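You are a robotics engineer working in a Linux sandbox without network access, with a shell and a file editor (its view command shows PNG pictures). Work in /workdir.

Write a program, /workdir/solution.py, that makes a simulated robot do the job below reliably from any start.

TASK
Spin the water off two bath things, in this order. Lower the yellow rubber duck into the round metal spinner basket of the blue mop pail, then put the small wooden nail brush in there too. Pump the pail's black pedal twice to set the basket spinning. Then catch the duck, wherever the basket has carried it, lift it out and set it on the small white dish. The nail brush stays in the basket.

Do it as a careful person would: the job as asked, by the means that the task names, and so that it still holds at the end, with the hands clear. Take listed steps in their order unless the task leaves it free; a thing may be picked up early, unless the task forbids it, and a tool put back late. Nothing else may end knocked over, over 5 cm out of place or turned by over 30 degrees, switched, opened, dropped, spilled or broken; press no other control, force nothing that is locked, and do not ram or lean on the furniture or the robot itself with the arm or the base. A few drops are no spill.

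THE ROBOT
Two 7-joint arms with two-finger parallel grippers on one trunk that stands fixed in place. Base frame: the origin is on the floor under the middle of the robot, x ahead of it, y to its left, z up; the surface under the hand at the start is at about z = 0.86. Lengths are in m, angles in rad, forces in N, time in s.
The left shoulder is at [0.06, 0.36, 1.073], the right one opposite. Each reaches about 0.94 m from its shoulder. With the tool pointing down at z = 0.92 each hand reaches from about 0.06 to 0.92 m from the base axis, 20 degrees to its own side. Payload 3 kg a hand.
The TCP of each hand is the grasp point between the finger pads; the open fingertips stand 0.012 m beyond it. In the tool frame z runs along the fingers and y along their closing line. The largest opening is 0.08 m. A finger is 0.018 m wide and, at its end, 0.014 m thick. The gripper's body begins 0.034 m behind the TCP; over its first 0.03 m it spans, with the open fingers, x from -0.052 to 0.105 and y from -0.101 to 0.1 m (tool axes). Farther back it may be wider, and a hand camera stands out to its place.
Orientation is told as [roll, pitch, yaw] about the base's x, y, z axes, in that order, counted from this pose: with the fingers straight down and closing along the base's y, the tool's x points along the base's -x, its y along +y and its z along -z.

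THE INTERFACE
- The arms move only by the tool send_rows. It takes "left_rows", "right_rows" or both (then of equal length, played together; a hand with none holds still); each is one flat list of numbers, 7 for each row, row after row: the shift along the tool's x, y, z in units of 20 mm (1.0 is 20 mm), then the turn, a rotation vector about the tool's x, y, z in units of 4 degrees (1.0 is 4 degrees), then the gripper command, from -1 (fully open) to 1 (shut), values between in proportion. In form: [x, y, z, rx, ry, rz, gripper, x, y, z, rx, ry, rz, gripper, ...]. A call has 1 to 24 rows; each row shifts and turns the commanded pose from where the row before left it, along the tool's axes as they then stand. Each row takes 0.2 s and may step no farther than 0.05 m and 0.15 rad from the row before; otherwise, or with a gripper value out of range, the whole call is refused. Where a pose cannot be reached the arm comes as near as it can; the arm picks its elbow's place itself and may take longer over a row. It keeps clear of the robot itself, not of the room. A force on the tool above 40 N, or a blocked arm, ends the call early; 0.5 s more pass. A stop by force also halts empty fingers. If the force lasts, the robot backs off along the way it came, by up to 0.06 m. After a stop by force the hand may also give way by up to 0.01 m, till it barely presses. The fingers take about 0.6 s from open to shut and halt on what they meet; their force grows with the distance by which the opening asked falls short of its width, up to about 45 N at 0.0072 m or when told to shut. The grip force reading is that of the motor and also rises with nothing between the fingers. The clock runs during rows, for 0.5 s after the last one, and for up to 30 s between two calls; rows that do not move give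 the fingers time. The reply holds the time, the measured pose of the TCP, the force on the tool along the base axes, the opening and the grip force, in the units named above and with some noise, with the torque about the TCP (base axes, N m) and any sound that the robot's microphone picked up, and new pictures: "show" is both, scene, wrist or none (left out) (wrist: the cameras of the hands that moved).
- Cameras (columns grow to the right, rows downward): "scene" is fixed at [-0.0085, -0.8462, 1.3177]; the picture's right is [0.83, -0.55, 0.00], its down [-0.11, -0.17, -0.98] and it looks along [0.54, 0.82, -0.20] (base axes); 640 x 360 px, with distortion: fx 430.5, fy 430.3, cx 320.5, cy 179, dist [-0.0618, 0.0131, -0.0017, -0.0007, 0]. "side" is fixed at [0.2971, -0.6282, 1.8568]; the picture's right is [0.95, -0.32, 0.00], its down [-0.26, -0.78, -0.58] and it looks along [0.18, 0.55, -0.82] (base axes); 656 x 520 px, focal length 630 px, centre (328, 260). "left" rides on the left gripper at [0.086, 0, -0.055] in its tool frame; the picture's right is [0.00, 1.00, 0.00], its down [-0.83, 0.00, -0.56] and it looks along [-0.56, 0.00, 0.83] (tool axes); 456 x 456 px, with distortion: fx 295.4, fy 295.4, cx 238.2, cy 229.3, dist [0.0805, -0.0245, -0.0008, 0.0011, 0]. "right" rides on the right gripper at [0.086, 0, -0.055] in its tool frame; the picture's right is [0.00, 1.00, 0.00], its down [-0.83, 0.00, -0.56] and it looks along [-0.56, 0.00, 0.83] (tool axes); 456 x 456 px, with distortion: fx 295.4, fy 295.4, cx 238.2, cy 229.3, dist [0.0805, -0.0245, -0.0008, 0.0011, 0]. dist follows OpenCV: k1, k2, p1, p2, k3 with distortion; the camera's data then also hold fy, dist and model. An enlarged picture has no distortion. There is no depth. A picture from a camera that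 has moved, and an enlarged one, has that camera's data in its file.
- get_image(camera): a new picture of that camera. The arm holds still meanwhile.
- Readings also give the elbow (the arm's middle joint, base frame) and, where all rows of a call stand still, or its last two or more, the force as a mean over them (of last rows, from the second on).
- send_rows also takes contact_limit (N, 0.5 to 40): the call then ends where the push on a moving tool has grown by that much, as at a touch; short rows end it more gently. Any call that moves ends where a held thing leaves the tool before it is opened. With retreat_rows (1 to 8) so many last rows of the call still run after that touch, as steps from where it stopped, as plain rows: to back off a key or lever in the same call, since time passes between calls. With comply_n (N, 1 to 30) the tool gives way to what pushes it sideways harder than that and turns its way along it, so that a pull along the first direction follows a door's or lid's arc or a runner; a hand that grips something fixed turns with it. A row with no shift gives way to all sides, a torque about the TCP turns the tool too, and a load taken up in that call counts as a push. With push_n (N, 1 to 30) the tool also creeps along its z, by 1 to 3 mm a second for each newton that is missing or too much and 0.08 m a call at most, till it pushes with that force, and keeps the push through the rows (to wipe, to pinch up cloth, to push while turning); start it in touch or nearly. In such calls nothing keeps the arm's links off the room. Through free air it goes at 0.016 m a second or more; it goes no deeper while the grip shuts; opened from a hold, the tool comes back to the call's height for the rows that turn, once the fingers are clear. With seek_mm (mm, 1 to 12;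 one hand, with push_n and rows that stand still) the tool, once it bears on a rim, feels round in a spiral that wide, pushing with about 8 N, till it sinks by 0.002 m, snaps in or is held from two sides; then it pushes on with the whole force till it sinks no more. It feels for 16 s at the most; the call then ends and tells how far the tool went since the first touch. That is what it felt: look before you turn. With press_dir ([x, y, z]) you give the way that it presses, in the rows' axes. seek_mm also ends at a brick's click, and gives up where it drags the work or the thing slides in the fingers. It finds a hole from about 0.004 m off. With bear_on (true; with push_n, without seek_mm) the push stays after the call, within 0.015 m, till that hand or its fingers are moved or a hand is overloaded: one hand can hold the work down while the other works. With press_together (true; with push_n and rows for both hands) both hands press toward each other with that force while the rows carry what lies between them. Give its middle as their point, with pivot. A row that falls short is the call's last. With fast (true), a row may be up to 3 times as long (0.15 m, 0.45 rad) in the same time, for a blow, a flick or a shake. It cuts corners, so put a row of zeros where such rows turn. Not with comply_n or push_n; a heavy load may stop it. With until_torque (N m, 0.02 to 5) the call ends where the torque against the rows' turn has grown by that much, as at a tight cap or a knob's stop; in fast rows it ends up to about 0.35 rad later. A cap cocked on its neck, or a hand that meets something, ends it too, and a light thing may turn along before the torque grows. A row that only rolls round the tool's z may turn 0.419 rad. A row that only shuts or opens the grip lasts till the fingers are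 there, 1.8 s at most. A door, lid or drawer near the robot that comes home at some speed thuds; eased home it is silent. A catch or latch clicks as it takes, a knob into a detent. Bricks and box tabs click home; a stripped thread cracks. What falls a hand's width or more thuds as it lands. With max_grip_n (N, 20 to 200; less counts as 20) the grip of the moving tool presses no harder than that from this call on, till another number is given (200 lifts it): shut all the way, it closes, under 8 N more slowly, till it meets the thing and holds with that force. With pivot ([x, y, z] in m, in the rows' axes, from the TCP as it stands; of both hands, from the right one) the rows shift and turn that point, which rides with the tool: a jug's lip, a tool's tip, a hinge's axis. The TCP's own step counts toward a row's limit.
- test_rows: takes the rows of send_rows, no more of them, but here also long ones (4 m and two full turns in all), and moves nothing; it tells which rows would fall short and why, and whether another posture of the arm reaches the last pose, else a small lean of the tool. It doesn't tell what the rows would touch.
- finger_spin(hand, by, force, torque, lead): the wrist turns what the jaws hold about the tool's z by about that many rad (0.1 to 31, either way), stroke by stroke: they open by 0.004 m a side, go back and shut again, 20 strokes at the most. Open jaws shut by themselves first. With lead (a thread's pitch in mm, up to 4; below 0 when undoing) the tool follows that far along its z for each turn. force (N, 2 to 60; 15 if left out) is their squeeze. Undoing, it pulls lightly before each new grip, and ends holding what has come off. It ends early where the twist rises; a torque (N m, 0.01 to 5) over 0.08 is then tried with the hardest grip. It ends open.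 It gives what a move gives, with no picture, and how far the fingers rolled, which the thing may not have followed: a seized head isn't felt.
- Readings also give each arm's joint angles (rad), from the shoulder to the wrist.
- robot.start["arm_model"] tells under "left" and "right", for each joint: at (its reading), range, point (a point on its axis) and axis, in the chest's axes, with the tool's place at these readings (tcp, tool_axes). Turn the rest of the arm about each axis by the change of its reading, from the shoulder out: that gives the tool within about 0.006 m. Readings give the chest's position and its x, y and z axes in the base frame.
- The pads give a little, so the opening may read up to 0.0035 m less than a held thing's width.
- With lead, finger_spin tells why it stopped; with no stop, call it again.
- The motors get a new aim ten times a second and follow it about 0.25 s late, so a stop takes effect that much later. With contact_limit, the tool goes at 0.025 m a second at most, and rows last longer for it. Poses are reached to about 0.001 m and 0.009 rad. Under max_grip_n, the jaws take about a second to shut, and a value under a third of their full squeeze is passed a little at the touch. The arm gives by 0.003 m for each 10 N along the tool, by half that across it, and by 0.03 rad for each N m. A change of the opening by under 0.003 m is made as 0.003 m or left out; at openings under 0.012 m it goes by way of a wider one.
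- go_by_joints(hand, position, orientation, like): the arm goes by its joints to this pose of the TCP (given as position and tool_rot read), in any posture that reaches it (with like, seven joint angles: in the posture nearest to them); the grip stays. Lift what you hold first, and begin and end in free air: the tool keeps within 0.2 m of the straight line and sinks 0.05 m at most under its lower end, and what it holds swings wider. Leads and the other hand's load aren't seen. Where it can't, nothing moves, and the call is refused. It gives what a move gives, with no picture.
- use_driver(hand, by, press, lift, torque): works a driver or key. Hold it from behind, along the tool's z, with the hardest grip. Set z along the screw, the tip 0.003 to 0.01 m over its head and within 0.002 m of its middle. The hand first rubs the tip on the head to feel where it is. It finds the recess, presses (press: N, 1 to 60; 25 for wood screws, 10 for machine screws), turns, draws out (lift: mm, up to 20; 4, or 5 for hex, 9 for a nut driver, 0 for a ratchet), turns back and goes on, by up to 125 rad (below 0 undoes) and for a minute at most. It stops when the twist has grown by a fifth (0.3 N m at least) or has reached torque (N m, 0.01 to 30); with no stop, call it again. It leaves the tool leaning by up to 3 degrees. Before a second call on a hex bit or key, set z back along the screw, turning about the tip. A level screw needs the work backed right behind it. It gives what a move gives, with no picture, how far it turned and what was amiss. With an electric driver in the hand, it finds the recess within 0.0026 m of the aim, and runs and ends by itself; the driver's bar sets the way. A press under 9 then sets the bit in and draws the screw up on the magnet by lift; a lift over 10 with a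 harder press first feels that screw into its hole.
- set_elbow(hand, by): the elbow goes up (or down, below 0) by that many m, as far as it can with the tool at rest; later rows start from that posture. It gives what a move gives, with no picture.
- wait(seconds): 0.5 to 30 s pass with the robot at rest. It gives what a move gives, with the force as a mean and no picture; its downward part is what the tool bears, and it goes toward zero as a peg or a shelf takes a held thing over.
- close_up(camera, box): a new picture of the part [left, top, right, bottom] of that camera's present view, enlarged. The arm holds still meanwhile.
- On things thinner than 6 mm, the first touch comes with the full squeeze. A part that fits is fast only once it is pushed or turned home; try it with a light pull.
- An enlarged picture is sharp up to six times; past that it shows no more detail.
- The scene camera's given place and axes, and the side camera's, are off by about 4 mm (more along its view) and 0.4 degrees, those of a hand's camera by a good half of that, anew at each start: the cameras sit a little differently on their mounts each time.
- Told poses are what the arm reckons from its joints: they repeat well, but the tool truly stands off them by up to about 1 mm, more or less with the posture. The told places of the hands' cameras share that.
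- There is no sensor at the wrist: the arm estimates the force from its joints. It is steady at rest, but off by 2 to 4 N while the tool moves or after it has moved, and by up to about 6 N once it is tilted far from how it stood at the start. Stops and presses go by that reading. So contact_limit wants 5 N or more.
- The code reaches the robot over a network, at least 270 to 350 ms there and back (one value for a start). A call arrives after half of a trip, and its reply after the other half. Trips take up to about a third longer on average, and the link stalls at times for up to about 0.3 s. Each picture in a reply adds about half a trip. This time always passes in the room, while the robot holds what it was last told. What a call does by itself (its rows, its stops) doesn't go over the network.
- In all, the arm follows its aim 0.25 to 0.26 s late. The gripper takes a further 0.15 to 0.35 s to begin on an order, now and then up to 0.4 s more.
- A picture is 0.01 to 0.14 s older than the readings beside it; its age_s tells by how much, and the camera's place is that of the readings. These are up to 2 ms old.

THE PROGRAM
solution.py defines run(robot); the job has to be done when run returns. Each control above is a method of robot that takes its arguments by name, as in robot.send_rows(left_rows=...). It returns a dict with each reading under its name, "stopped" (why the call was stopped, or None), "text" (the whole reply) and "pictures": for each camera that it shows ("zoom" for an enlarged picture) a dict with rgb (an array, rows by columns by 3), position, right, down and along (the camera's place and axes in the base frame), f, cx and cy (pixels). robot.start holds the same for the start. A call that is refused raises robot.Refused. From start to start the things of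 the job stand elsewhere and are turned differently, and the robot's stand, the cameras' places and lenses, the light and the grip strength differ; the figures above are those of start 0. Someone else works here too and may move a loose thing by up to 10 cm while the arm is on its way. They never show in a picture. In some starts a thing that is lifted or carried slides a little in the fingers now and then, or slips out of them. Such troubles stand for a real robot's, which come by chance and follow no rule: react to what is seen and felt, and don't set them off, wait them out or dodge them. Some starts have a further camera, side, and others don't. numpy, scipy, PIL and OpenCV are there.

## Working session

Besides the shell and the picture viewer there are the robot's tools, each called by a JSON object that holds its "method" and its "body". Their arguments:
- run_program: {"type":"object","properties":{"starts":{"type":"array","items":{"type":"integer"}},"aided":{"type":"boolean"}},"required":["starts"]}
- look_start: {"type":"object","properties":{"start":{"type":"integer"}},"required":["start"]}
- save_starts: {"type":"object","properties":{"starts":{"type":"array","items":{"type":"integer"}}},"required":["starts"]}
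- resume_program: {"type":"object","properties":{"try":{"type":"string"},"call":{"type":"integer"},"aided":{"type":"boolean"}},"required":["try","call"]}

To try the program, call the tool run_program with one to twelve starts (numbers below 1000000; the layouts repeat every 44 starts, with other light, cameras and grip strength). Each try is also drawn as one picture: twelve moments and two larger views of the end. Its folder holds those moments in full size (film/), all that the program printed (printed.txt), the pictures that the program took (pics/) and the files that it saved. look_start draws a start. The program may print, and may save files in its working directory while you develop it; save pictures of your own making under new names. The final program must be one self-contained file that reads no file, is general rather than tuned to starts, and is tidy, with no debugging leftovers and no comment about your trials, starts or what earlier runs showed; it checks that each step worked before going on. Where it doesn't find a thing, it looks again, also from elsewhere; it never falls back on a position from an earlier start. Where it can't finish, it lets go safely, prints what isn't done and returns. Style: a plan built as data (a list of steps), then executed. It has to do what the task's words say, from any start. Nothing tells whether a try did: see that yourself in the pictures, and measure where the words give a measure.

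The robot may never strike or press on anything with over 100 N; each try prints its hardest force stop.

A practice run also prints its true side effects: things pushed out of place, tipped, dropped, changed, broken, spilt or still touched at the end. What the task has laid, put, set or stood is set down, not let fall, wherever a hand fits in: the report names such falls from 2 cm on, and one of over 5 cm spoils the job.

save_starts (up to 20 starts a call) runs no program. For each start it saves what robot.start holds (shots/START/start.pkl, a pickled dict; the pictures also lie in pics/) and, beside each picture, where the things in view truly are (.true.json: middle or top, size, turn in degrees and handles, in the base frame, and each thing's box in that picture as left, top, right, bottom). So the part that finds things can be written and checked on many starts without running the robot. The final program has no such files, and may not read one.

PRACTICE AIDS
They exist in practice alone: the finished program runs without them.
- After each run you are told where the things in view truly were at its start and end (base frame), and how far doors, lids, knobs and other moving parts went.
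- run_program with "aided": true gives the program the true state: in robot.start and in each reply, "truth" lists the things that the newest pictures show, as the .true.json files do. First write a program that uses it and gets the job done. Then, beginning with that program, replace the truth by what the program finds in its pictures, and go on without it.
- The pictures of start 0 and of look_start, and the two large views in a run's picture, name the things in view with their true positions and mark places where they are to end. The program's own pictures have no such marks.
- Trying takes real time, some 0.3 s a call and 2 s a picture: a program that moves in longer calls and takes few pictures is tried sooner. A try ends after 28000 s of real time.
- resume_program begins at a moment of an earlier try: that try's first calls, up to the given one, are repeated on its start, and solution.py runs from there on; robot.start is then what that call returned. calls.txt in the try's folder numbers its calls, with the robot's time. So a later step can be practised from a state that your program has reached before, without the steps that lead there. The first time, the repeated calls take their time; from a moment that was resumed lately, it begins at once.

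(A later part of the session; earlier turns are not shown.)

```bash
cd /workdir; cat src/f_planner.py
```

```text
# ---------------------------------------------------------------------------- planning

HEADINGS = around(24)
PITCHES = np.arange(-4, 7) * 0.15
ROLLS = np.arange(-3, 4) * 0.15
BERTH = 0.049   # from the middle of the basket to the duck with its tail at the wall
LEANS = tool_pose(0.0, *np.meshgrid(PITCHES, ROLLS, indexing="ij"))


@dataclass
class Choice:
    """A pose for a hand, with its cost; thing is where the thing in that hand then is."""
    cost: float = np.inf
    arm: Arm = None
    tool: np.ndarray = None
    opening: float = WIDE_OPEN
    thing: np.ndarray = None

    @property
    def held(self):
        return np.linalg.inv(self.tool) @ self.thing


def batches(costs):
    """Indices of the finite costs, a few hundred at a time, the lowest first."""
    order = np.argsort(costs)[:np.isfinite(costs).sum()]
    return [order[first:first + 400] for first in range(0, len(order), 400)]


def cheapest(costs, extra, bound=np.inf):
    """Index and sum of the least cost plus extra cost under the bound; extra is asked as needed."""
    best = None
    for batch in batches(costs):
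        batch = batch[costs[batch] < bound]
        if not len(batch):
            break
        totals = costs[batch] + extra(batch, bound - costs[batch])
        if totals.min() < bound:
            best, bound = batch[totals.argmin()], totals.min()
    return best, bound


def duck_grips(pose):
    """Tool poses, openings, costs and the duck's poses once gripped: by head or, lying, body."""
    heading, pitch, roll, depth, aside, play = combinations(
        bearing(axis(pose, 0)) + HEADINGS, PITCHES, ROLLS, [0.004, 0.007], [-0.004, 0, 0.004],
        [0.028, 0.014])
    tools = tool_pose(heading, pitch, roll)
    head, body = placed(pose, np.array([DUCK_HEAD, [-0.014, 0, 0.021]]))
    closing, approach = axis(tools, 1) @ pose[:3, :3], axis(tools, 2) @ pose[:3, :3]
    beak = 0.006 * ramp(abs(closing[:, 0]), 0.4, 0.75)
    offsets = np.c_[aside, np.sign(closing[:, 0]) * beak / 2, -depth]
    by_head = (abs(closing[:, 2]) < 0.32 + 0.14 * closing[:, 1] ** 2) & (approach[:, 2] < -0.8)
    by_body = (abs(closing[:, 2]) > 0.95) & (abs(pitch) < 0.35) & (roll == 0) & (aside == 0)
    grips = np.where(by_head[:, None, None], moved_to(tools, head) @ shift(offsets),
                     moved_to(tools, body + UP * (0.017 + depth[:, None])))
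    costs = only(by_head | by_body) + by_body + 0.5 * closing[:, 0] ** 4 + 2 * abs(roll)
    costs += 150 * (depth - 0.004) + 250 * abs(aside) + 60 * (0.028 - play)
    return grips, 0.0435 + beak + play, costs, np.broadcast_to(pose, grips.shape)


def brush_grips(pose):
    """The same for the brush: across its top; jaws that come askew turn it most of the way."""
    yaw = bearing(axis(pose, 0))
    heading, pitch, roll, along = combinations(
        yaw + HEADINGS, PITCHES[abs(PITCHES) < 0.5], ROLLS[abs(ROLLS) < 0.35],
        [-0.032, -0.025, -0.013, 0, 0.013, 0.025, 0.032])
    skew = wrap(2 * (heading - yaw)) / 2
    points = origin(pose) + np.outer(along, axis(pose, 0)) + 0.016 * UP
    widths = (0.036 + 0.018 * abs(np.sin(skew))) / np.cos(np.minimum(abs(skew), 1))
    openings = np.minimum(widths + 0.022 + 0.02 * abs(roll), WIDE_OPEN)
    tools = moved_to(tool_pose(heading, pitch, roll), points)
    swing = turn(axis(tools, 0), roll) @ turn(UP, skew - np.clip(0.4 * skew, -0.27, 0.27))
    costs = only(abs(skew) < 0.8) + 1.5 * abs(skew) + 6 * abs(roll) + 0.5 * (abs(along) > 0.03)
    return tools, openings, costs, shift(points) @ swing @ shift(-points) @ pose


GRIPS = {"duck": duck_grips, "brush": brush_grips}
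FLOORS = {"pail": BASKET_FLOOR, "dish": DISH_FLOOR}


def hanging(shape, held, floor):
    """For each pitch of the hand: its pose as low as it can take a held thing, and a cost."""
    things = LEANS @ held
    rolls, heights = np.array(shape.rests).T
    tilts = np.arccos(np.clip(things[..., 2, 1:3] @ [np.sin(rolls), np.cos(rolls)], -1, 1))
    rest, tilt = tilts.argmin(axis=-1), tilts.min(axis=-1)
    levels = floor - (things[..., 2, :3] @ shape.hull.T).min(axis=-1) - things[..., 2, 3]
    if floor == BASKET_FLOOR:
        palm = (LEANS[..., 2, :3] @ PALM[:, :3].T - PALM[:, 3]).min(axis=-1)
        levels = np.maximum(levels, BASKET_RIM + 0.003 - palm)
    resting = floor + heights + shape.middle[2] * np.cos(rolls)
    fall = levels + shape.centre(things)[..., 2] - resting[rest]
    costs = only((tilt < shape.tilt) & (fall < 0.04)) + 40 * fall + 5 * ramp(fall, 0.016, 0.04)
    if shape is DUCK:
        costs += 3 * tilt + (rest > 0) * (20 if floor == DISH_FLOOR else 2)
    best = np.arange(len(PITCHES)), (costs + abs(ROLLS)).argmin(axis=1)
    return shift(np.outer(levels[best], UP)) @ LEANS[best], costs[best]


def pedal_tools(pedal, tools, angle):
    """The tools moved so that the shut fingertips are on the tread, that far down."""
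    tread = pedal @ shift(PEDAL_PIVOT) @ turn(LEFT, angle - PEDAL_SLOPE) @ shift(PEDAL_TREAD)
    edge = 0.012 * abs(dot(axis(tools, 1), axis(tread, 2)))[..., None] * axis(tread, 2)
    return moved_to(tools, origin(tread) + edge - 0.012 * axis(tools, 2))


class Planner:
    """Chooses poses for the hands."""

    def __init__(self, scene, arms):
        self.scene, self.arms = scene, arms
        self.mishaps = []   # tool poses that were aimed for when the hand met something
        self.relays = []    # thing and place, for each time that a thing was set aside on its way

    def above(self, poses, height):
        """The poses raised along their way of approach, which slants away from the pail's wall."""
        spokes = (origin(poses) - self.scene.spot("pail")) * FLAT
        slant = np.interp(length(spokes), [0.05, 0.11, 0.14, 0.3, 0.4], [-2.5, -1, 0.7, 0.3, 0])
        return shift((UP + spokes * slant[..., None]) * np.asarray(height)[..., None]) @ poses

    def overhead(self, pose):
        return self.above(pose, TRAVEL_HEIGHT - origin(pose)[2])

    def column(self, arm, pose, first, last):
        """Poses along the way of approach to a pose, from one height above it to another."""
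        heights = np.linspace(first, last, int(abs(first - last) / 0.035) + 2)
        return arm.eased(self.above(pose, heights[1:]))

    def ascent(self, arm, pose):
        return self.column(arm, pose, 0, TRAVEL_HEIGHT - origin(pose)[2])

    def tightness(self, centres, radii, name):
        """A cost for balls that come close to anything but the named thing; infinite where they touch."""
        def cost(gaps, least, ample):
            gap = (gaps - radii).min(axis=1)
            return only(gap > least) + (np.maximum(ample - gap, 0) / ample) ** 2

        spoke, height = apart(centres, self.scene.spot("pail")), centres[..., 2]
        share = ramp(height, COUNTER, PAIL_RIM - 0.0035)
        wall = np.hypot(spoke - np.interp(share, [0, 1], [PAIL_FOOT, PAIL_RADIUS]) + 0.0035,
                        np.maximum(height - PAIL_RIM + 0.0035, 0)) - 0.0035
        inside, over = BASKET_RADIUS - spoke, height - BASKET_RIM
        basket = np.where(spoke < PAIL_FOOT, np.hypot(np.maximum(inside, 0), np.maximum(over, 0)), 1.0)
        total = 3 * cost(wall, 0.002, 0.02) + cost(basket, 0.001, 0.008)
        total += 3 * cost(self.scene.counter.room(centres), 0.004, 0.03)
        # Thin things can escape the map, and the back of the counter is where things stand.
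        far_back = ramp(self.scene.counter.depth(centres) + radii, 0.3, 0.38)
        total += 2 * (far_back * (height - radii < PAIL_RIM)).max(axis=1)
        for other in self.scene.poses.keys() - {"pail", "dish", name}:
            body = SHAPES[other].body
            gaps = cdist(placed(self.scene.poses[other], body[:, :3]), centres.reshape(-1, 3)) - body[:, 3:]
            total += 2 * cost(gaps.min(axis=0).reshape(height.shape), -0.005, 0.015)
        return total

    def crowding(self, arm, tools, openings, name=None, held=None, limits=np.inf):
        """The tightness for the arm and its load on the way down to these poses, up to the limits."""
        costs, openings = np.zeros(len(tools)), np.broadcast_to(openings, len(tools))
        for height in (0, 0.02, 0.05, 0.09, 0.15):
            some = costs < limits
            if not some.any():
                break
            poses = arm.eased(self.above(tools[some], height))
            centres, radii = arm.bulk(poses, openings[some])
            lowest = (centres[..., 2] - radii).min(axis=1) - COUNTER
            total = self.tightness(centres, radii, name) + only(lowest > 0.008) + ramp(lowest, 0.02, 0)
            if held is not None:
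                body = SHAPES[name].body
                total += self.tightness(placed(poses @ held, body[:, :3]), body[:, 3], name)
            costs[some] = np.maximum(costs[some], total)
        for pose in self.mishaps:
            costs += 3 * ramp(length(origin(tools) - origin(pose)), 0.06, 0.02) * ramp(dot(axis(tools, 0), axis(pose, 0)), 0.6, 1)
        return costs

    def low_way(self, arm, start, other, name, held, limit):
        """A way close over the counter to where a load best changes height, if there is room.

        That is beside the pail, far from the edge and other things, and turned for the other pose.
        """
        counter, spots = self.scene.counter, self.scene.counter.free_spots()
        spots = np.vstack([spots[apart(spots, origin(start)) < 0.3], origin(start)]) * FLAT
        ends = np.vstack([arm.swung(pose, spots + UP * origin(start)[2]) for pose in (start, other)])
        spots = np.tile(spots + UP * (COUNTER + 0.03), (2, 1))
        costs = ramp(counter.depth(spots), 0.17, 0.04) + 0.7 * ramp(counter.room(spots), 0.17, 0.04)
        costs += 2 * apart(spots, self.scene.spot("pail")) + 0.3 * apart(spots, origin(start))
        costs += 2 * ramp(abs(arm.twist(ends) - arm.twist(other)), 0.8, 5) + 0.2 * arm.strain(ends)
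        costs += only(self.crowding(arm, ends, arm.width, name, held, limit) < limit)
        for index in np.argsort(costs)[:min(np.isfinite(costs).sum(), 20)]:
            way = arm.route(start, ends[index])
            if self.crowding(arm, way, arm.width, name, held).max() < limit:
                return [start, *way]
        return []

    def haul(self, arm, goal, name, held):
        """The legs of a way that brings a load to above the goal, high only to pass the pail."""
        def on_counter(pose):
            return origin(pose)[2] < BASKET_FLOOR + 0.02 and not self.scene.in_pail(origin(pose))

        low_goal, outset, finish = self.above(goal, LOW_CARRY), [], []
        if on_counter(arm.pose):
            start = self.above(arm.pose, COUNTER + LOW_CARRY - placed(arm.pose @ held, SHAPES[name].hull)[:, 2].min())
            limit = 0.4 + min(self.crowding(arm, start[None], arm.width, name, held)[0], 1.1)
            direct = [start, *arm.route(start, low_goal)]
            if on_counter(goal) and self.crowding(arm, np.array(direct), arm.width, name, held).max() < limit:
                return [direct]
            outset = self.low_way(arm, start, goal, name, held, limit)
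        up = self.ascent(arm, outset[-1] if outset else arm.pose)
        if on_counter(goal):
            finish = self.low_way(arm, low_goal, up[-1], name, held, 0.4)[::-1]
        down = [*self.ascent(arm, finish[0])[::-1], finish[0]] if finish else [self.overhead(goal)]
        aloft = [*up, up[-1], *arm.route(up[-1], down[0]), *arm.eased(np.array(down))]
        return [leg for leg in (outset, aloft, finish[1:]) if leg]

    def outlook(self, target, arms, earlier):
        """From where to look at the target: steeply, unhindered, and otherwise than the earlier poses."""
        heading, slant = combinations(HEADINGS, [0.12, 0.27, 0.42, 0.6, 0.8])
        tools = tool_pose(heading, CAMERA_SLANT - 0.2 - slant)
        eyes = placed(tools, CAMERA_PLACE[None])[:, 0]
        back = np.tan(slant) * (TRAVEL_HEIGHT + eyes[:, 2] - target[2])
        tools = moved_to(tools, (target - eyes - back[:, None] * axis(turn(UP, heading), 0)) * FLAT + UP * TRAVEL_HEIGHT)
        eyes += origin(tools)
        depth = self.scene.counter.depth
        costs = 1.5 * abs(slant - 0.27) + only((depth(origin(tools) - 0.25 * axis(tools, 2)) < 0.29) & (depth(eyes) < 0.4))
        costs += 3 * self.scene.behind_pail(eyes[:, None], target + ring(0.06, 0.0, 12)).mean(axis=1)
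        for pose in earlier:
            costs += ramp(abs(wrap(heading - bearing(-axis(pose, 0)))), 1.6, 0)
        choices = []
        for rank, arm in enumerate(arms):
            totals = costs + 0.2 * arm.strain(tools) + 0.12 * abs(arm.twist(tools) - arm.twist(arm.pose)) + 1.3 * rank
            choices.append(Choice(totals.min(), arm, tools[totals.argmin()]))
        return min(choices, key=lambda choice: choice.cost)

    def spots(self, name, source, onward):
        """Where a thing from the source can wait on the counter for an arm, each place with a cost."""
        counter, pail = self.scene.counter, self.scene.spot("pail")
        spots, along = counter.free_spots(), np.cross(UP, counter.inward)
        spots = spots[apart(spots, onward.shoulder) < 0.85]
        for other in self.scene.poses.keys() - {name}:
            spots = spots[apart(spots, self.scene.spot(other)) > SHAPES[other].radius + 0.06]
        across_pail = ((spots - pail) @ along) * ((source - pail) @ along) < 0
        costs = 2 * ramp(apart(spots, onward.shoulder), 0.7, 0.9) + apart(spots, source)
        costs += 2 * ramp(apart(spots, pail), 0.29, 0.19)
        costs += 2 * ramp(apart(spots, self.scene.spot("pedal")), 0.2, 0.12)
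        costs += ramp(counter.depth(spots), 0.13, 0.05)
        costs += ramp(counter.room(spots + 0.1 * UP), 0.15, 0.05)
        return spots, costs + 1.5 * (across_pail & ~self.scene.in_pail(source))

    @cached_property
    def hindrance(self):
        """For twelve places of the duck in the basket, what it adds to the cost for the brush."""
        middle = shift(self.scene.spot("pail") * FLAT + UP * BASKET_FLOOR)
        pitch, along = combinations([-0.3, 0.3], [-0.025, 0.025])
        tools = middle @ moved_to(tool_pose(0.0, pitch), np.outer(along, AHEAD) + 0.016 * UP)
        grips = [Choice(0.0, arm, tool, thing=middle) for arm in self.arms for tool in tools]
        costs = np.full(12, 8.0)
        for index, duck in enumerate(middle @ turn(UP, around(12) + np.pi) @ shift(-BERTH * AHEAD)):
            with self.scene.supposing("duck", duck):
                for grip in grips:
                    setting = self.setting(grip, "brush", 0.054, "pail", bound=costs[index])
                    costs[index] = min(costs[index], setting.cost)
        return costs - costs.min()

    def setting(self, grip, name, opening, place, onward=None, bound=np.inf):
        """How a gripped thing is best set in its place, or on the counter for an onward arm."""
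        arm, held = grip.arm, grip.held
        shape, goal = SHAPES[name], self.scene.spot(place)
        floor = COUNTER if onward else FLOORS[place]
        hands, pitch_costs = hanging(shape, held, floor)
        if onward:
            spots, spot_costs = self.spots(name, origin(grip.thing), onward)
        elif place == "pail":
            along, across = combinations(np.arange(-4, 8) * 0.0085, np.arange(-2, 3) * 0.011)
            spots, spot_costs = np.c_[along, across, 0 * along], 0 * along
        else:
            spots, spot_costs = goal[None], np.zeros(1)
        heading, pitch, spot = combinations(HEADINGS, np.flatnonzero(pitch_costs < bound), np.arange(len(spots)))
        if not len(heading):
            return Choice()
        tools = turn(UP, heading) @ hands[pitch]
        if floor == BASKET_FLOOR:
            tools = shift(goal * FLAT + placed(turn(UP, heading), spots[spot][:, None])[:, 0]) @ tools
        else:
            tools = shift((spots[spot] - shape.centre(tools @ held)) * FLAT) @ tools
        things = tools @ held
        centres = shape.centre(things)
        costs = pitch_costs[pitch] + spot_costs[spot] + arm.strain(tools)
        costs += 0.1 * abs(arm.twist(tools) - arm.twist(grip.tool))
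        if floor == BASKET_FLOOR and shape is DUCK:
            # Tail to the wall: the spin then leaves its head near the middle, and the brush has room.
            askew = abs(wrap(bearing(goal - centres) - bearing(axis(things, 0))))
            costs += 200 * abs(apart(centres, goal) - BERTH) + askew + 6 * ramp(askew, 0.2, 0.9)
            costs += np.interp(bearing(centres - goal), around(12), self.hindrance, period=2 * np.pi)
        elif onward and shape is BRUSH:
            costs += 1 - abs(dot(axis(things, 0), unit((centres - onward.shoulder) * FLAT)))
        best, cost = cheapest(costs, lambda some, limits: self.crowding(arm, tools[some], opening, name, held, limits), bound)
        return Choice() if best is None else Choice(cost, arm, tools[best], opening, things[best])

    def grips(self, name):
        """Safe grips on a thing as it lies; awkward ones only if there are too few others."""
        shape, pail = SHAPES[name], self.scene.spot("pail")
        tools, openings, costs, things = GRIPS[name](self.scene.poses[name])
        if not self.scene.in_pail(self.scene.spot(name)):
            swung = apart(placed(things, shape.body[:, :3]), pail) - shape.body[:, 3]
            costs = costs + 2 * ramp(swung.min(axis=1), PAIL_FOOT + 0.006, PAIL_FOOT - 0.01)
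        for arm in self.arms:
            totals, good = costs + arm.strain(tools), 0
            for batch in batches(totals):
                crowding = self.crowding(arm, tools[batch], openings[batch], name)
                for index, total in zip(batch, totals[batch] + crowding):
                    if total < np.inf:
                        yield Choice(total, arm, tools[index], openings[index], things[index])
                good += np.sum(crowding < 1.5)
                if good > 300:
                    break

    def transfer(self, name, place, onward=None, bound=np.inf):
        """The grip and the setting that together cost least, and that cost."""
        floor = COUNTER if onward else FLOORS[place]
        ranked = [(grip.cost + hanging(SHAPES[name], grip.held, floor)[1].min(), grip) for grip in self.grips(name)]
        best, tried, budget = (bound, None, None), set(), 60
        for least, grip in sorted(ranked, key=lambda entry: entry[0]):
            if least + 0.5 >= best[0] or budget <= 0:
                break
            hold = (grip.arm.side, *np.round(grip.held, 3).flat)
            if hold not in tried:
                tried.add(hold)
                setting = self.setting(grip, name, 0.054, place, onward, best[0] - grip.cost - 0.1)
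                if setting.arm:
                    best = (grip.cost + setting.cost, grip, setting)
                budget -= 2 if best[1] else 0.2
        return best

    def next_move(self, name, place):
        """A grip for taking a thing to its place, and the onward arm if it is first set aside."""
        least, grip, _ = self.transfer(name, place)
        move, bother = (grip, None), 1.5 + 5 * self.relays.count((name, place))
        for onward in sorted(self.arms, key=lambda arm: apart(arm.shoulder, self.scene.spot(place))):
            if least < bother + 2:
                break
            first, grip, setting = self.transfer(name, place, onward, bound=least - bother - 1)
            if grip:
                with self.scene.supposing(name, SHAPES[name].settled(setting.thing, COUNTER)):
                    second, second_grip, _ = self.transfer(name, place, bound=least - bother - first)
                if second_grip or not move[0]:
                    least, move = first + bother + second, (grip, onward)
        if not move[0]:
            raise Setback(f"no safe grip on the {name} was found")
        return move

    def pedal_press(self):
        """The arm and the hand's turn for pressing the pedal, with the fingertips on its tread."""
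        pedal = self.scene.poses["pedal"]
        askew, pitch, roll = combinations(np.arange(-3, 4) * 0.3, [-0.45, -0.3, -0.15], ROLLS[1:-1])
        tools = tool_pose(bearing(-axis(pedal, 0)) + askew, pitch, roll)
        top, bottom = (pedal_tools(pedal, tools, angle) for angle in (0.0, PEDAL_TRAVEL))
        choices = []
        for arm in self.arms:
            costs = 4 * abs(pitch + 0.3) + askew ** 2 + 3 * abs(roll)
            for poses in (top, bottom):
                costs += arm.strain(poses) + self.crowding(arm, poses, 0.0, "pedal")
            choices.append(Choice(costs.min(), arm, top[costs.argmin()], 0.0))
        best = min(choices, key=lambda choice: choice.cost)
        if best.cost == np.inf:
            raise Setback("no safe way to the pedal was found")
        return best
```

```bash
cd /workdir; cat dbg.py; cat pics.py; python3 pics.py 026_start35
```

```text
# ======== debug tail
import time as _time, functools as _ft
_T={'t':0.0,'truth':{},'calls':0}
_NAMES={'duck':('rubber duck','yaw'),'brush':('nail brush','yaw'),'dish':('tablet dish','yaw'),'pail':('mop spinner basket','top'),'pedal':('mop pail pedal','pivot'),'spin':('mop spinner basket','now')}
_print=print
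def _log(*a):
    with open('log.txt','a') as f:_print(*a,file=f)
def print(*a):
    _log(*a)
    if not a[0].startswith('done'):_print(*[x[:70] for x in a])
def _p(*a): _log('%6.1f #%d'%(_T['t'],_T['calls']),*a)
def _take(rep):
    if 't' in rep:_T['t']=rep['t']
    tr=rep.get('truth')
    if tr:
        tr=tr['things'] if isinstance(tr,dict) else tr
        for k,(n,f) in _NAMES.items():
            for x in tr:
                if x['name']==n and f in x:_T['truth'][k]=x
def _err(shape,pose):
    if pose is None:return 'none'
    name=[k for k,v in SHAPES.items() if v is shape][0]
    o=origin(pose);yaw=np.degrees(bearing(axis(pose,0)))
    s='%s (%.3f %.3f %.3f) yaw %.0f up %.2f'%(name,*o,yaw,pose[2,2])
    x=_T['truth'].get(name)
    if x:
        if name=='pedal':s+=' ERR yaw %.1f'%np.degrees(wrap(np.radians(yaw)-bearing(np.array(x['axis']))+np.pi/2))
        else:
            c=np.array(x['top' if name=='pail' else 'centre'])
            me=placed(pose,np.array([[0,0,0.0375 if name=='duck' else 0]]))[0]
            s+=' ERR %.1f %.1f'%tuple((me-c)[:2]*1e3)
            if name in GRIPS:
                m=360 if name=='duck' else 180
                s+=' %.1f yaw %.0f tilt %s'%((me-c)[2]*1e3,(yaw-x['yaw']+m/2)%m-m/2,x['tilt'])
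    return s
def _wrap(cls,name,after):
    f=getattr(cls,name)
    @_ft.wraps(f)
    def g(self,*a,**k):
        t0=_time.process_time();r=f(self,*a,**k);after(self,a,k,r,_time.process_time()-t0);return r
    setattr(cls,name,g)
def _desc(c):
    if c is None or c.arm is None:return 'None'
    a=c.arm
    return '%s c%.1f (%.3f %.3f %.3f) head %.0f lean %.2f span %.2f tw %.1f op %.3f'%(a.side,c.cost,*origin(c.tool),np.degrees(bearing(-axis(c.tool,0))),np.arccos(min(1,-c.tool[2,2])),a.span(c.tool),a.twist(c.tool),c.opening)
_wrap(Scene,'search',lambda s,a,k,r,dt:_p(' search %.2f'%r.score,_err(SHAPES[a[0]],r.pose),'%d views %.1fs'%(len(a[1]),dt)))
_wrap(Scene,'track',lambda s,a,k,r,dt:_p(' track %.2f'%r.score,_err(SHAPES[a[0]],r.pose)))
_wrap(Scene,'track_in_hand',lambda s,a,k,r,dt:_p(' in hand %.2f'%r.score,_err(SHAPES[a[0]],r.pose),'held',origin(np.linalg.inv(a[1])@r.pose).round(4)))
_wrap(Scene,'search_pedal',lambda s,a,k,r,dt:_p(' pedal %.2f'%r.score,_err(PEDAL,r.pose)))
_wrap(Scene,'note',lambda s,a,k,r,dt:_p('NOTE',_err(SHAPES[a[0]],a[1]),'score %.2f'%s.contrast(SHAPES[a[0]],a[1],[v for _,v in _T['job'].fresh[-2:]])[0],'edge %.0f %.3f'%(np.degrees(bearing(s.counter.inward)),s.counter.depth(s.spot('pail')))))
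_wrap(Planner,'outlook',lambda s,a,k,r,dt:_p(' look',a[0].round(2),_desc(r)))
_wrap(Planner,'next_move',lambda s,a,k,r,dt:_p('MOVE',a,_desc(r[0]),'aside',r[1] and r[1].side,'held',origin(r[0].held).round(3),'%.1fs'%dt))
_wrap(Planner,'pedal_press',lambda s,a,k,r,dt:_p('PRESS',_desc(r)))
_wrap(Job,'choose_setting',lambda s,a,k,r,dt:_p(' setting',_desc(r),'aside',s.onward and s.onward.side,'thing',(origin(r.thing)-s.scene.spot(a[0])).round(3)))
def _legs(s,a,k,r,dt):
    _p(' haul',' '.join('%d:d%.2f,r%.2f,z%.2f'%(len(l),s.scene.counter.depth(origin(l[-1])),apart(origin(l[-1]),s.scene.spot('pail')),origin(l[-1])[2]) for l in r),'%.1fs'%dt)
_wrap(Planner,'haul',_legs)
_wrap(Job,'lower',lambda s,a,k,r,dt:_p(' lower to %.3f left %.4f'%(a[1],origin(s.arm.pose)[2]-origin(a[0])[2]-a[1])))
_wrap(Planner,'transfer',lambda s,a,k,r,dt:_p('  transfer',a[:2],[x.side for x in a[2:]],'%.1f'%r[0],_desc(r[1]),'>',_desc(r[2])))
_wrap(Camera,'calibrate',lambda s,a,k,r,dt:_p('  mount',(origin(s.mount)*1e3).round(1),(Rotation.from_matrix(s.mount[:3,:3]).as_rotvec()*1e3).round(1),len(s.matches),sum(len(m[1]) for m in s.matches),'%.1fs'%dt) if s.matches else 0)
_wrap(Arm,'set_fingers',lambda s,a,k,r,dt:_p(' fingers',a,s.width,s.reply[s.side+'_grip_force']))
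class _Robot:
    def __init__(s,r):s._r=r;s.start=r.start;s.Refused=r.Refused;_take(r.start)
    def __getattr__(s,n):
        f=getattr(s._r,n)
        def g(**k):
            _T['calls']+=1;r=f(**k);_take(r)
            if r.get('stopped'):_p('  STOP',r['stopped'][:110])
            for l in r['text'].split('\n'):
                if l and not l.startswith(('taken','stops so','t:','left_','right_','chest','left joints allow','right joints allow','stopped')):_p('  TEXT',l[:200])
            return r
        return g
_follow=Arm.follow
def _f(self,poses,**k):
    r=_follow(self,poses,**k)
    if len(poses):
        e=np.linalg.inv(poses[-1])@self.pose;a=Rotation.from_matrix(e[:3,:3]).magnitude()
        if length(origin(e))>0.003 or a>0.02:_p('  off',self.side,((origin(self.pose)-origin(poses[-1]))*1e3).round(1),'%.3f'%a,'span %.3f tw %.2f'%(self.span(poses[-1]),self.twist(poses[-1])),self.reply[self.side+'_joint angles'],self.reply[self.side+'_contact_force'])
        w=self.wrist(self.pose)[0];sp=length(w-self.shoulder);ch=unit(w-self.shoulder);el=np.array(self.reply[self.side+'_elbow'])-self.shoulder
        ac=unit(np.cross(ch,UP));sw=np.degrees(np.arctan2(el@ac,el@np.cross(ac,ch)))
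        if abs(sw)>35 or (origin(self.pose)[2]<1.12 and abs(sw)>18):_p('  swivel %.0f'%sw,self.side,self.reply[self.side+'_joint angles'],self.reply[self.side+'_contact_force'])
    return r
Arm.follow=_f
_init=Job.__init__
def _i(self,robot):_T['job']=self;_init(self,robot)
Job.__init__=_i
_run=run
def run(robot):
    _run(_Robot(robot))
    _p('END cpu %.0f'%_time.process_time(),'spin',_T['truth'].get('spin',{}).get('now'))
"""pics.py run x y z r : sheet of the pictures taken near a camera position, or pics.py run n1 n2..."""
import sys,json,glob,cv2,numpy as np
r='runs/'+sys.argv[1]+'/pics/'
fs=sorted(glob.glob(r+'*.png'))
if len(sys.argv)==2:
    print(' '.join('%s%s(%.2f %.2f %.2f)'%(f[-12:].split('/')[-1].lstrip('s/')[:3] if 0 else f.split('/')[-1][:3],f.split('/')[-1][4],*json.load(open(f[:-4]+'.json'))['position']) for f in fs));sys.exit()
ims=[]
for n in sys.argv[2:]:
    f=glob.glob(r+'%03d_*.png'%int(n))[0];im=cv2.resize(cv2.imread(f),(456,456));cv2.putText(im,str(n),(5,25),0,0.9,(0,0,255),2);ims.append(im)
while len(ims)%3:ims.append(ims[0]*0)
cv2.imwrite('view/a.png',np.vstack([np.hstack(ims[i:i+3]) for i in range(0,len(ims),3)]))
000l(0.37 0.17 1.43) 000r(0.39 -0.27 1.35) 000s(0.38 -0.06 2.05) 000s(0.64 0.47 1.88) 002l(0.33 -0.07 1.22) 004l(0.51 -0.13 1.26) 006l(0.26 -0.24 1.21) 011r(0.44 -0.44 1.25) 013r(0.50 0.11 1.23) 015r(0.47 0.38 1.27) 017r(0.48 0.19 1.25) 018r(0.47 0.04 1.26) 020r(0.60 -0.04 1.25) 022r(0.64 0.11 1.25) 028l(0.39 0.15 1.25) 030l(0.38 0.04 1.25) 034l(0.52 0.14 1.01) 036l(0.52 0.14 0.94) 039l(0.52 0.14 0.97) 040l(0.46 0.23 1.00) 044l(0.46 0.23 0.97) 050l(0.55 0.26 1.25) 052l(0.59 0.13 1.25) 062r(0.57 0.11 1.04) 064r(0.57 0.10 0.97) 066r(0.57 0.11 1.00) 069r(0.50 -0.23 1.23) 072r(0.49 -0.20 1.11) 078r(0.50 -0.22 1.25) 079r(0.40 -0.17 1.25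) 081r(0.33 0.05 1.25) 082r(0.47 0.05 1.25) 089l(0.41 0.17 1.04) 091l(0.41 0.16 0.97) 093l(0.41 0.16 0.99) 095l(0.46 0.21 1.13) 099l(0.44 0.23 1.25) 100l(0.55 0.25 1.25) 101l(0.69 0.21 1.25) 105l(0.49 0.22 0.97) 106l(0.49 0.21 0.90) 109l(0.49 0.21 0.93) 111l(0.43 -0.09 1.23) 115l(0.42 -0.10 1.10) 120l(0.43 -0.10 1.25) 121l(0.54 -0.10 1.25) 123l(0.26 -0.24 1.21) 126r(0.44 -0.44 1.25) 130r(0.51 -0.50 1.08) 139r(0.53 -0.20 1.25) 140r(0.53 -0.20 1.25) 141r(0.53 -0.20 1.25) 142r(0.43 -0.21 1.25) 143r(0.42 -0.10 1.25) 146r(0.54 -0.11 1.26) 147r(0.53 -0.21 1.25) 148r(0.42 -0.21 1.26) 150r(0.43 -0.10 1.25) 152r(0.54 -0.11 1.25) 153r(0.53 -0.21 1.26) 154r(0.42 -0.21 1.25) 156r(0.42 -0.10 1.25) 158r(0.54 -0.11 1.26) 159r(0.53 -0.21 1.25) 160r(0.42 -0.21 1.25) 162r(0.42 -0.10 1.25) 164r(0.54 -0.11 1.25) 165r(0.53 -0.21 1.26) 166r(0.42 -0.21 1.25) 168r(0.42 -0.10 1.25) 170r(0.54 -0.11 1.25) 171r(0.53 -0.21 1.25) 172r(0.42 -0.21 1.25) 173r(0.43 -0.10 1.25) 176r(0.55 -0.11 1.25) 177r(0.53 -0.21 1.25)
```

```bash
cd /workdir; python3 pics.py 026_start35 78 111 115 120 121 141 142 143 146
```

```text
(no output)
```

View /workdir/view/a.png

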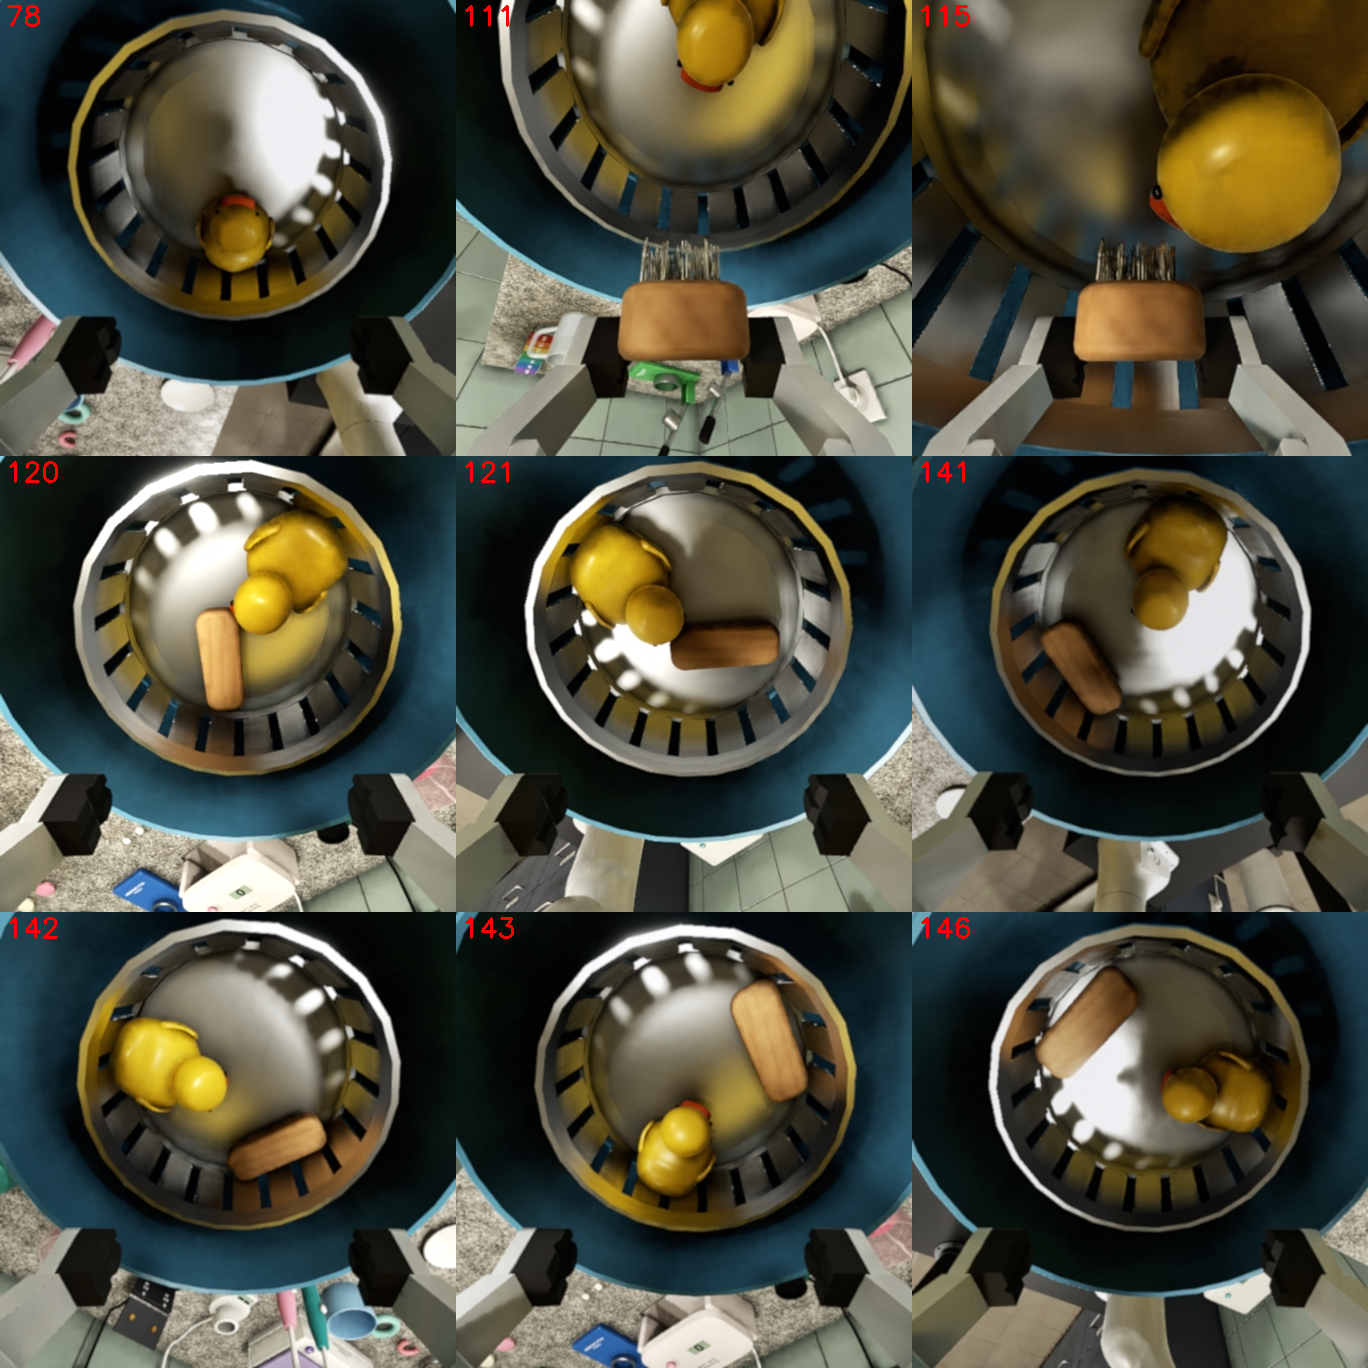

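```bash
cd /workdir; grep -n "" runs/026_start9/log.txt | cut -c1-170 | grep -v "mount\|swivel\|transfer" | awk -F: '$1>0' | tail -62 | head -40; python3 pics.py 026_start9 | tr ' ' '\n' | paste -sd' ' | tail -c 900
```

```text
185:done: pump the pedal twice and let the basket spin
186: 339.9 #94  search 0.91 pail (0.729 -0.149 0.859) yaw 0 up 1.00 ERR -1.0 0.7 2 views 0.1s
187: 339.9 #94 NOTE pail (0.729 -0.149 0.859) yaw 0 up 1.00 ERR -1.0 0.7 score 0.91 edge 1 0.141
188: 339.9 #94  search 0.36 duck (0.780 -0.125 0.978) yaw -150 up 1.00 ERR -0.7 0.0 -0.5 yaw 1 tilt 0 2 views 1.0s
189: 339.9 #94 NOTE duck (0.780 -0.125 0.978) yaw -151 up 1.00 ERR -1.0 -0.1 -0.5 yaw 0 tilt 0 score 0.37 edge 1 0.141
193: 339.9 #94 MOVE ('duck', 'dish') left c3.0 (0.763 -0.135 1.035) head 149 lean 0.47 span 0.70 tw -2.2 op 0.077 aside None held [-0.016 -0.009  0.057] 0.8s
194: 364.0 #99   TEXT left hand out of reach, approached as far as the arm can: row 1
195: 368.6 #100  lower to 0.070 left -0.0009
196: 368.6 #100  track 0.27 duck (0.780 -0.126 0.978) yaw -153 up 1.00 ERR -1.2 -0.8 -0.5 yaw -2 tilt 0
197: 372.6 #101  lower to 0.000 left 0.0012
198: 372.6 #101  track 0.24 duck (0.779 -0.124 0.978) yaw -149 up 1.00 ERR -2.4 0.6 -0.5 yaw 2 tilt 0
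199: 376.7 #102  fingers (0.0,) 0.0471 20.2
200: 378.8 #103  in hand 0.20 duck (0.777 -0.125 0.997) yaw -151 up 1.00 ERR -1.8 1.2 -5.6 yaw -0 tilt 0 held [-0.0188 -0.0091  0.0622]
201: 378.8 #103  setting left c0.7 (0.708 0.466 0.927) head 180 lean 0.47 span 0.48 tw -2.4 op 0.063 aside None thing [0.001 0.    0.004]
202: 378.8 #103  haul 22:d0.16,r0.32,z0.97 8:d0.13,r0.62,z0.97 0.0s
203: 387.0 #105  in hand 0.39 duck (0.714 0.484 0.911) yaw -119 up 1.00 ERR -2.4 -0.4 -2.4 yaw 1 tilt 5 held [-0.0204 -0.008   0.0596]
204: 387.0 #105  track 0.68 dish (0.715 0.483 0.860) yaw -1 up 1.00 ERR -0.5 -0.5
205: 387.0 #105  setting left c0.7 (0.709 0.467 0.925) head 180 lean 0.47 span 0.49 tw -2.4 op 0.063 aside None thing [-0.    -0.     0.004]
206: 387.0 #105  haul 2:d0.13,r0.62,z0.97 0.0s
207: 389.9 #107   TEXT left hand out of reach, approached as far as the arm can: row 1
208: 392.0 #108  lower to 0.020 left 0.0004
209: 392.0 #108  track 0.59 dish (0.715 0.484 0.860) yaw -1 up 1.00 ERR -0.6 -0.2
210: 394.2 #109  lower to -0.001 left -0.0003
211: 396.4 #110  fingers (0.0631,) 0.063 0.1
212: 400.2 #112  look [0.72 0.48 0.88] left c0.1 (0.741 0.485 1.190) head 180 lean 0.12 span 0.66 tw -2.5 op 0.080
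214: 402.3 #113  search 0.50 duck (0.715 0.486 0.864) yaw -120 up 1.00 ERR -0.2 1.5 -0.5 yaw 2 tilt 0 1 views 0.3s
215: 402.3 #113  look [0.71 0.49 0.88] left c0.2 (0.715 0.511 1.190) head -90 lean 0.12 span 0.66 tw -1.0 op 0.080
217: 407.4 #114 NOTE duck (0.715 0.485 0.864) yaw -121 up 1.00 ERR 0.4 1.4 -0.5 yaw 1 tilt 0 score 0.56 edge 1 0.141
218: 407.4 #114  track 0.12 dish (0.711 0.479 0.860) yaw -0 up 1.00 ERR -5.0 -4.6
219: 407.4 #114  search 0.24 dish (0.560 0.508 0.860) yaw -0 up 1.00 ERR -155.7 23.6 2 views 0.0s
220: 407.4 #114  look [0.56 0.51 0.88] left c0.1 (0.560 0.533 1.190) head -90 lean 0.12 span 0.54 tw -1.1 op 0.080
222: 411.0 #115  look [0.56 0.51 0.88] left c0.2 (0.535 0.508 1.190) head -0 lean 0.12 span 0.55 tw 0.5 op 0.080
224: 415.8 #116  look [0.72 0.48 0.88] left c0.1 (0.691 0.484 1.190) head -0 lean 0.12 span 0.67 tw 0.6 op 0.080
226: 418.7 #117  search 0.23 dish (0.557 0.503 0.860) yaw -0 up 1.00 ERR -159.1 18.6 1 views 0.0s
227: 418.7 #117  look [0.56 0.5  0.88] left c0.3 (0.557 0.477 1.190) head 90 lean 0.12 span 0.54 tw 2.2 op 0.080
229: 423.6 #118  look [0.56 0.5  0.88] left c0.5 (0.557 0.528 1.190) head -90 lean 0.12 span 0.53 tw -1.1 op 0.080
231: 432.1 #120  look [0.72 0.55 0.88] left c0.1 (0.716 0.576 1.190) head -90 lean 0.12 span 0.68 tw -1.1 op 0.080
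233: 435.3 #121  search 0.20 dish (0.556 0.678 0.860) yaw 0 up 1.00 ERR -160.0 193.9 1 views 0.0s
234: 435.3 #121  look [0.56 0.68 0.88] left c0.0 (0.549 0.702 1.190) head -75 lean 0.12 span 0.59 tw -1.2 op 0.080
236: 439.1 #122  look [0.56 0.68 0.88] left c0.2 (0.532 0.671 1.190) head 15 lean 0.12 span 0.60 tw 0.5 op 0.080
(0.60 0.11 0.92) 089r(0.60 0.11 0.94) 091r(0.66 -0.16 1.24) 095r(0.70 -0.12 1.12) 101r(0.69 -0.08 1.25) 102r(0.63 -0.21 1.24) 103r(0.73 -0.45 1.25) 105r(0.81 -0.36 1.25) 108r(0.73 -0.51 1.08) 118r(0.78 -0.20 1.25) 120r(0.78 -0.20 1.25) 121r(0.78 -0.20 1.25) 122r(0.80 -0.11 1.25) 124r(0.64 -0.23 1.24) 131l(0.79 -0.17 1.19) 132l(0.80 -0.17 1.12) 135l(0.80 -0.17 1.14) 137l(0.76 0.46 1.06) 140l(0.76 0.46 1.03) 146l(0.82 0.48 1.25) 147l(0.71 0.59 1.25) 148l(0.56 0.61 1.25) 149l(0.46 0.51 1.25) 151l(0.61 0.48 1.25) 152l(0.56 0.40 1.25) 154l(0.56 0.61 1.25) 155l(0.72 0.65 1.25) 156l(0.53 0.78 1.25) 158l(0.46 0.65 1.25) 159l(0.62 0.38 1.25) 160l(0.48 0.23 1.25) 161l(0.62 0.23 1.25) 162l(0.80 0.17 1.25) 163l(0.63 0.00 1.25) 165l(0.49 0.00 1.25) 167r(0.63 -0.18 1.25) 168r(0.63 -0.40 1.25) 169r(0.46 -0.45 1.25) 170r(0.53 -0.58 1.25) 172r(0.76 -0.70 1.25) 173r(0.70 -0.47 1.23) 174r(0.73 -0.35 1.23)
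```

```bash
cd /workdir; grep -B14 -A12 "met something" runs/026_start13/log.txt | cut -c1-190; grep -h "END" runs/026_*/log.txt; cat t26.py lib.py
```

```text
 137.0 #34  track 0.36 brush (0.526 0.193 0.877) yaw -177 up 1.00 ERR -1.7 -1.3 -0.0 yaw 2 tilt 0
 141.0 #35  lower to 0.000 left 0.0001
 141.0 #35  track 0.21 brush (0.525 0.190 0.877) yaw -173 up 1.00 ERR -2.6 -4.2 -0.0 yaw 6 tilt 0
 144.0 #36  fingers (0.0,) 0.0357 23.1
 146.2 #37  in hand 0.26 brush (0.525 0.191 0.894) yaw -169 up 0.97 ERR -0.2 3.1 -9.4 yaw -8 tilt 1 held [-0.0133 -0.0026  0.0344]
 146.2 #37  setting left c2.7 (0.557 -0.068 1.048) head -165 lean 0.15 span 0.61 tw -1.4 op 0.052 aside None thing [-0.04  -0.019  0.156]
 146.2 #37  haul 6:d0.20,r0.22,z0.96 16:d0.14,r0.02,z1.19 0.0s
 152.8 #39  in hand 0.35 brush (0.545 -0.065 1.159) yaw -170 up 0.86 ERR 3.5 4.2 -7.4 yaw -7 tilt 17 held [-0.0132 -0.0022  0.0333]
 152.8 #39  track 0.77 pail (0.578 -0.050 0.860) yaw -0 up 1.00 ERR -2.1 -0.1
 152.8 #39  setting left c2.8 (0.557 -0.068 1.047) head -165 lean 0.15 span 0.61 tw -1.4 op 0.052 aside None thing [-0.04  -0.02   0.156]
 152.8 #39  haul 4:d0.14,r0.02,z1.19 0.0s
 156.1 #41   TEXT left hand out of reach, approached as far as the arm can: row 1
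 161.2 #42   STOP stopped in row 4 (left hand): the force on the tool changed by as much as was asked; the commanded pose now li
 161.2 #42   off left [ 3.8  3.7 27.4] 0.004 span 0.621 tw -1.38 [1.08, 0.429, -0.522, 1.463, 0.326, 1.41, -2.36] [3.1, 1.7, -0.8]
put the brush into the basket: the hand met something on its way down; trying again
 162.8 #43  setting left c2.9 (0.568 -0.076 1.047) head -90 lean 0.15 span 0.59 tw -0.1 op 0.052 aside None thing [-0.013 -0.044  0.156]
 162.8 #43  haul 15:d0.15,r0.02,z1.19 0.0s
 166.9 #44  in hand 0.45 brush (0.572 -0.102 1.163) yaw -91 up 0.99 ERR -0.9 -11.1 -6.2 yaw -1 tilt 12 held [-0.0305  0.0002  0.0319]
 166.9 #44  track 0.77 pail (0.578 -0.051 0.860) yaw -0 up 1.00 ERR -1.6 -0.6
 166.9 #44  setting left c1.7 (0.564 -0.064 1.040) head -105 lean 0.00 span 0.60 tw -0.3 op 0.052 aside None thing [-0.023 -0.043  0.148]
 166.9 #44  haul 6:d0.15,r0.01,z1.19 0.0s
 171.1 #46   TEXT left hand out of reach, approached as far as the arm can: row 1
 177.3 #47  lower to 0.020 left 0.0009
 179.3 #48  lower to -0.001 left -0.0005
 181.6 #49  fingers (0.0517,) 0.0515 0.0
 185.2 #51  look [ 0.58 -0.05  0.98] left c0.2 (0.577 -0.050 1.190) head 180 lean 0.12 span 0.64 tw -1.7 op 0.080
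 188.8 #52  search 0.87 pail (0.578 -0.050 0.860) yaw -0 up 1.00 ERR -2.5 -0.1 1 views 0.1s
 363.1 #101 END cpu 35 spin 3699.0
 475.7 #133 END cpu 52 spin 3460.9
 549.5 #139 END cpu 58 spin 3438.7
 287.7 #84 END cpu 32 spin 3638.2
 476.7 #133 END cpu 48 spin 3622.0
 506.7 #138 END cpu 63 spin 3854.6
import rv,lib,glob,sys,json
from sol import *
import sol
for run,c in [('018_start0',(0.53,-0.2)),('020_start3',(0.73,-0.15)),('020_start6',(0.73,-0.2)),('020_start23',(0.78,-0.05))]:
    run='runs/'+run;cs=rv.cams(run);sc=Scene();c=np.array([*c,COUNTER]);sc.counter.edge=c[0]-0.14;sc.poses['pail']=shift(c)
    nums=[]
    for f in sorted(glob.glob(f'{run}/pics/*t.png'))[2:]:
        p=lib.loadpic(f);d=unit(c+0.118*UP-p['position'])
        if p['position'][2]>1.21 and abs(np.arccos(d@p['along'])-0.2)<0.06:nums.append(int(f.split('/')[-1][:3]))
    print(run,nums)
    for a,b in list(zip(nums,nums[1:]))[:12]:
        if b-a>8:continue
        vs=rv.views(run,[a,b],0.08,cs);sc.poses={'pail':shift(c)};out=f'  {a} {b}'
        for n in('duck','brush'):
            f=best_of(sc.match(SHAPES[n],vs,l) for l in sc.leads(SHAPES[n],vs,c,0.078,BASKET_FLOOR))
            out+=f' | {n} {f.score:.2f}'+(f' {(origin(f.pose)-c)[:2].round(3)} {np.degrees(bearing(axis(f.pose,0))):.0f} up {f.pose[2,2]:.0f}' if f.score else '')
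            if f.likely:sc.poses[n]=f.pose
        print(out,flush=True)
import pickle,json,cv2,numpy as np
def load(s):
    d=pickle.load(open(f'shots/{s}/start.pkl','rb'))
    t=json.load(open(f'shots/{s}/pics/000_left.true.json'))['things']
    return d,truth(t)
def truth(t):
    def g(n,k):
        l=[x for x in t if x['name']==n and k in x]
        return l[0] if l else None
    return dict(duck=g('rubber duck','yaw'),brush=g('nail brush','yaw'),dish=g('tablet dish','yaw'),basket=g('mop spinner basket','top'),pedal=g('mop pail pedal','pivot'),spin=g('mop spinner basket','now'))
def loadpic(path):
    c=json.load(open(path[:-4]+'.json'))
    c={k:(np.array(v) if isinstance(v,list) else v) for k,v in c.items()}
    c['rgb']=cv2.imread(path)[:,:,::-1].copy()
    return c
def proj(c,P):
    P=np.asarray(P,float)-c['position']
    z=P@c['along'];x=P@c['right']/z;y=P@c['down']/z
    k1,k2,p1,p2,k3=c.get('dist',np.zeros(5)) if c.get('dist') is not None else np.zeros(5)
    r2=x*x+y*y;g=1+r2*(k1+r2*(k2+r2*k3))
    xd=x*g+2*p1*x*y+p2*(r2+2*x*x);yd=y*g+p1*(r2+2*y*y)+2*p2*x*y
    return np.stack([c['cx']+c['f']*xd,c['cy']+c.get('fy',c['f'])*yd],-1)
def rays(c,uv):
    uv=np.asarray(uv,float)
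    xd=(uv[...,0]-c['cx'])/c['f'];yd=(uv[...,1]-c['cy'])/c.get('fy',c['f'])
    k1,k2,p1,p2,k3=c.get('dist',np.zeros(5)) if c.get('dist') is not None else np.zeros(5)
    x,y=xd,yd
    for _ in range(8):
        r2=x*x+y*y;g=1+r2*(k1+r2*(k2+r2*k3))
        x=(xd-2*p1*x*y-p2*(r2+2*x*x))/g;y=(yd-p1*(r2+2*y*y)-2*p2*x*y)/g
    d=x[...,None]*c['right']+y[...,None]*c['down']+c['along']
    return d/np.linalg.norm(d,axis=-1,keepdims=True)
def circle(c,r,z,n=90):
    a=np.linspace(0,2*np.pi,n,endpoint=False)
    return np.stack([c[0]+r*np.cos(a),c[1]+r*np.sin(a),np.full(n,z)],1)
def crop(c,P,half,k,marks=()):
    u=proj(c,P);x0=int(u[0]-half);y0=int(u[1]-half)
    M=np.array([[k,0,-k*x0+(k-1)/2],[0,k,-k*y0+(k-1)/2]],float)
    im=cv2.warpAffine(c['rgb'][:,:,::-1],M,(int(2*half*k),int(2*half*k)),flags=cv2.INTER_CUBIC)
    for pts,col in marks:
        for q in np.atleast_2d(proj(c,pts)):
            q=M[:,:2]@q+M[:,2]
            cv2.circle(im,(int(round(q[0])),int(round(q[1]))),1,col,-1)
    return im
```

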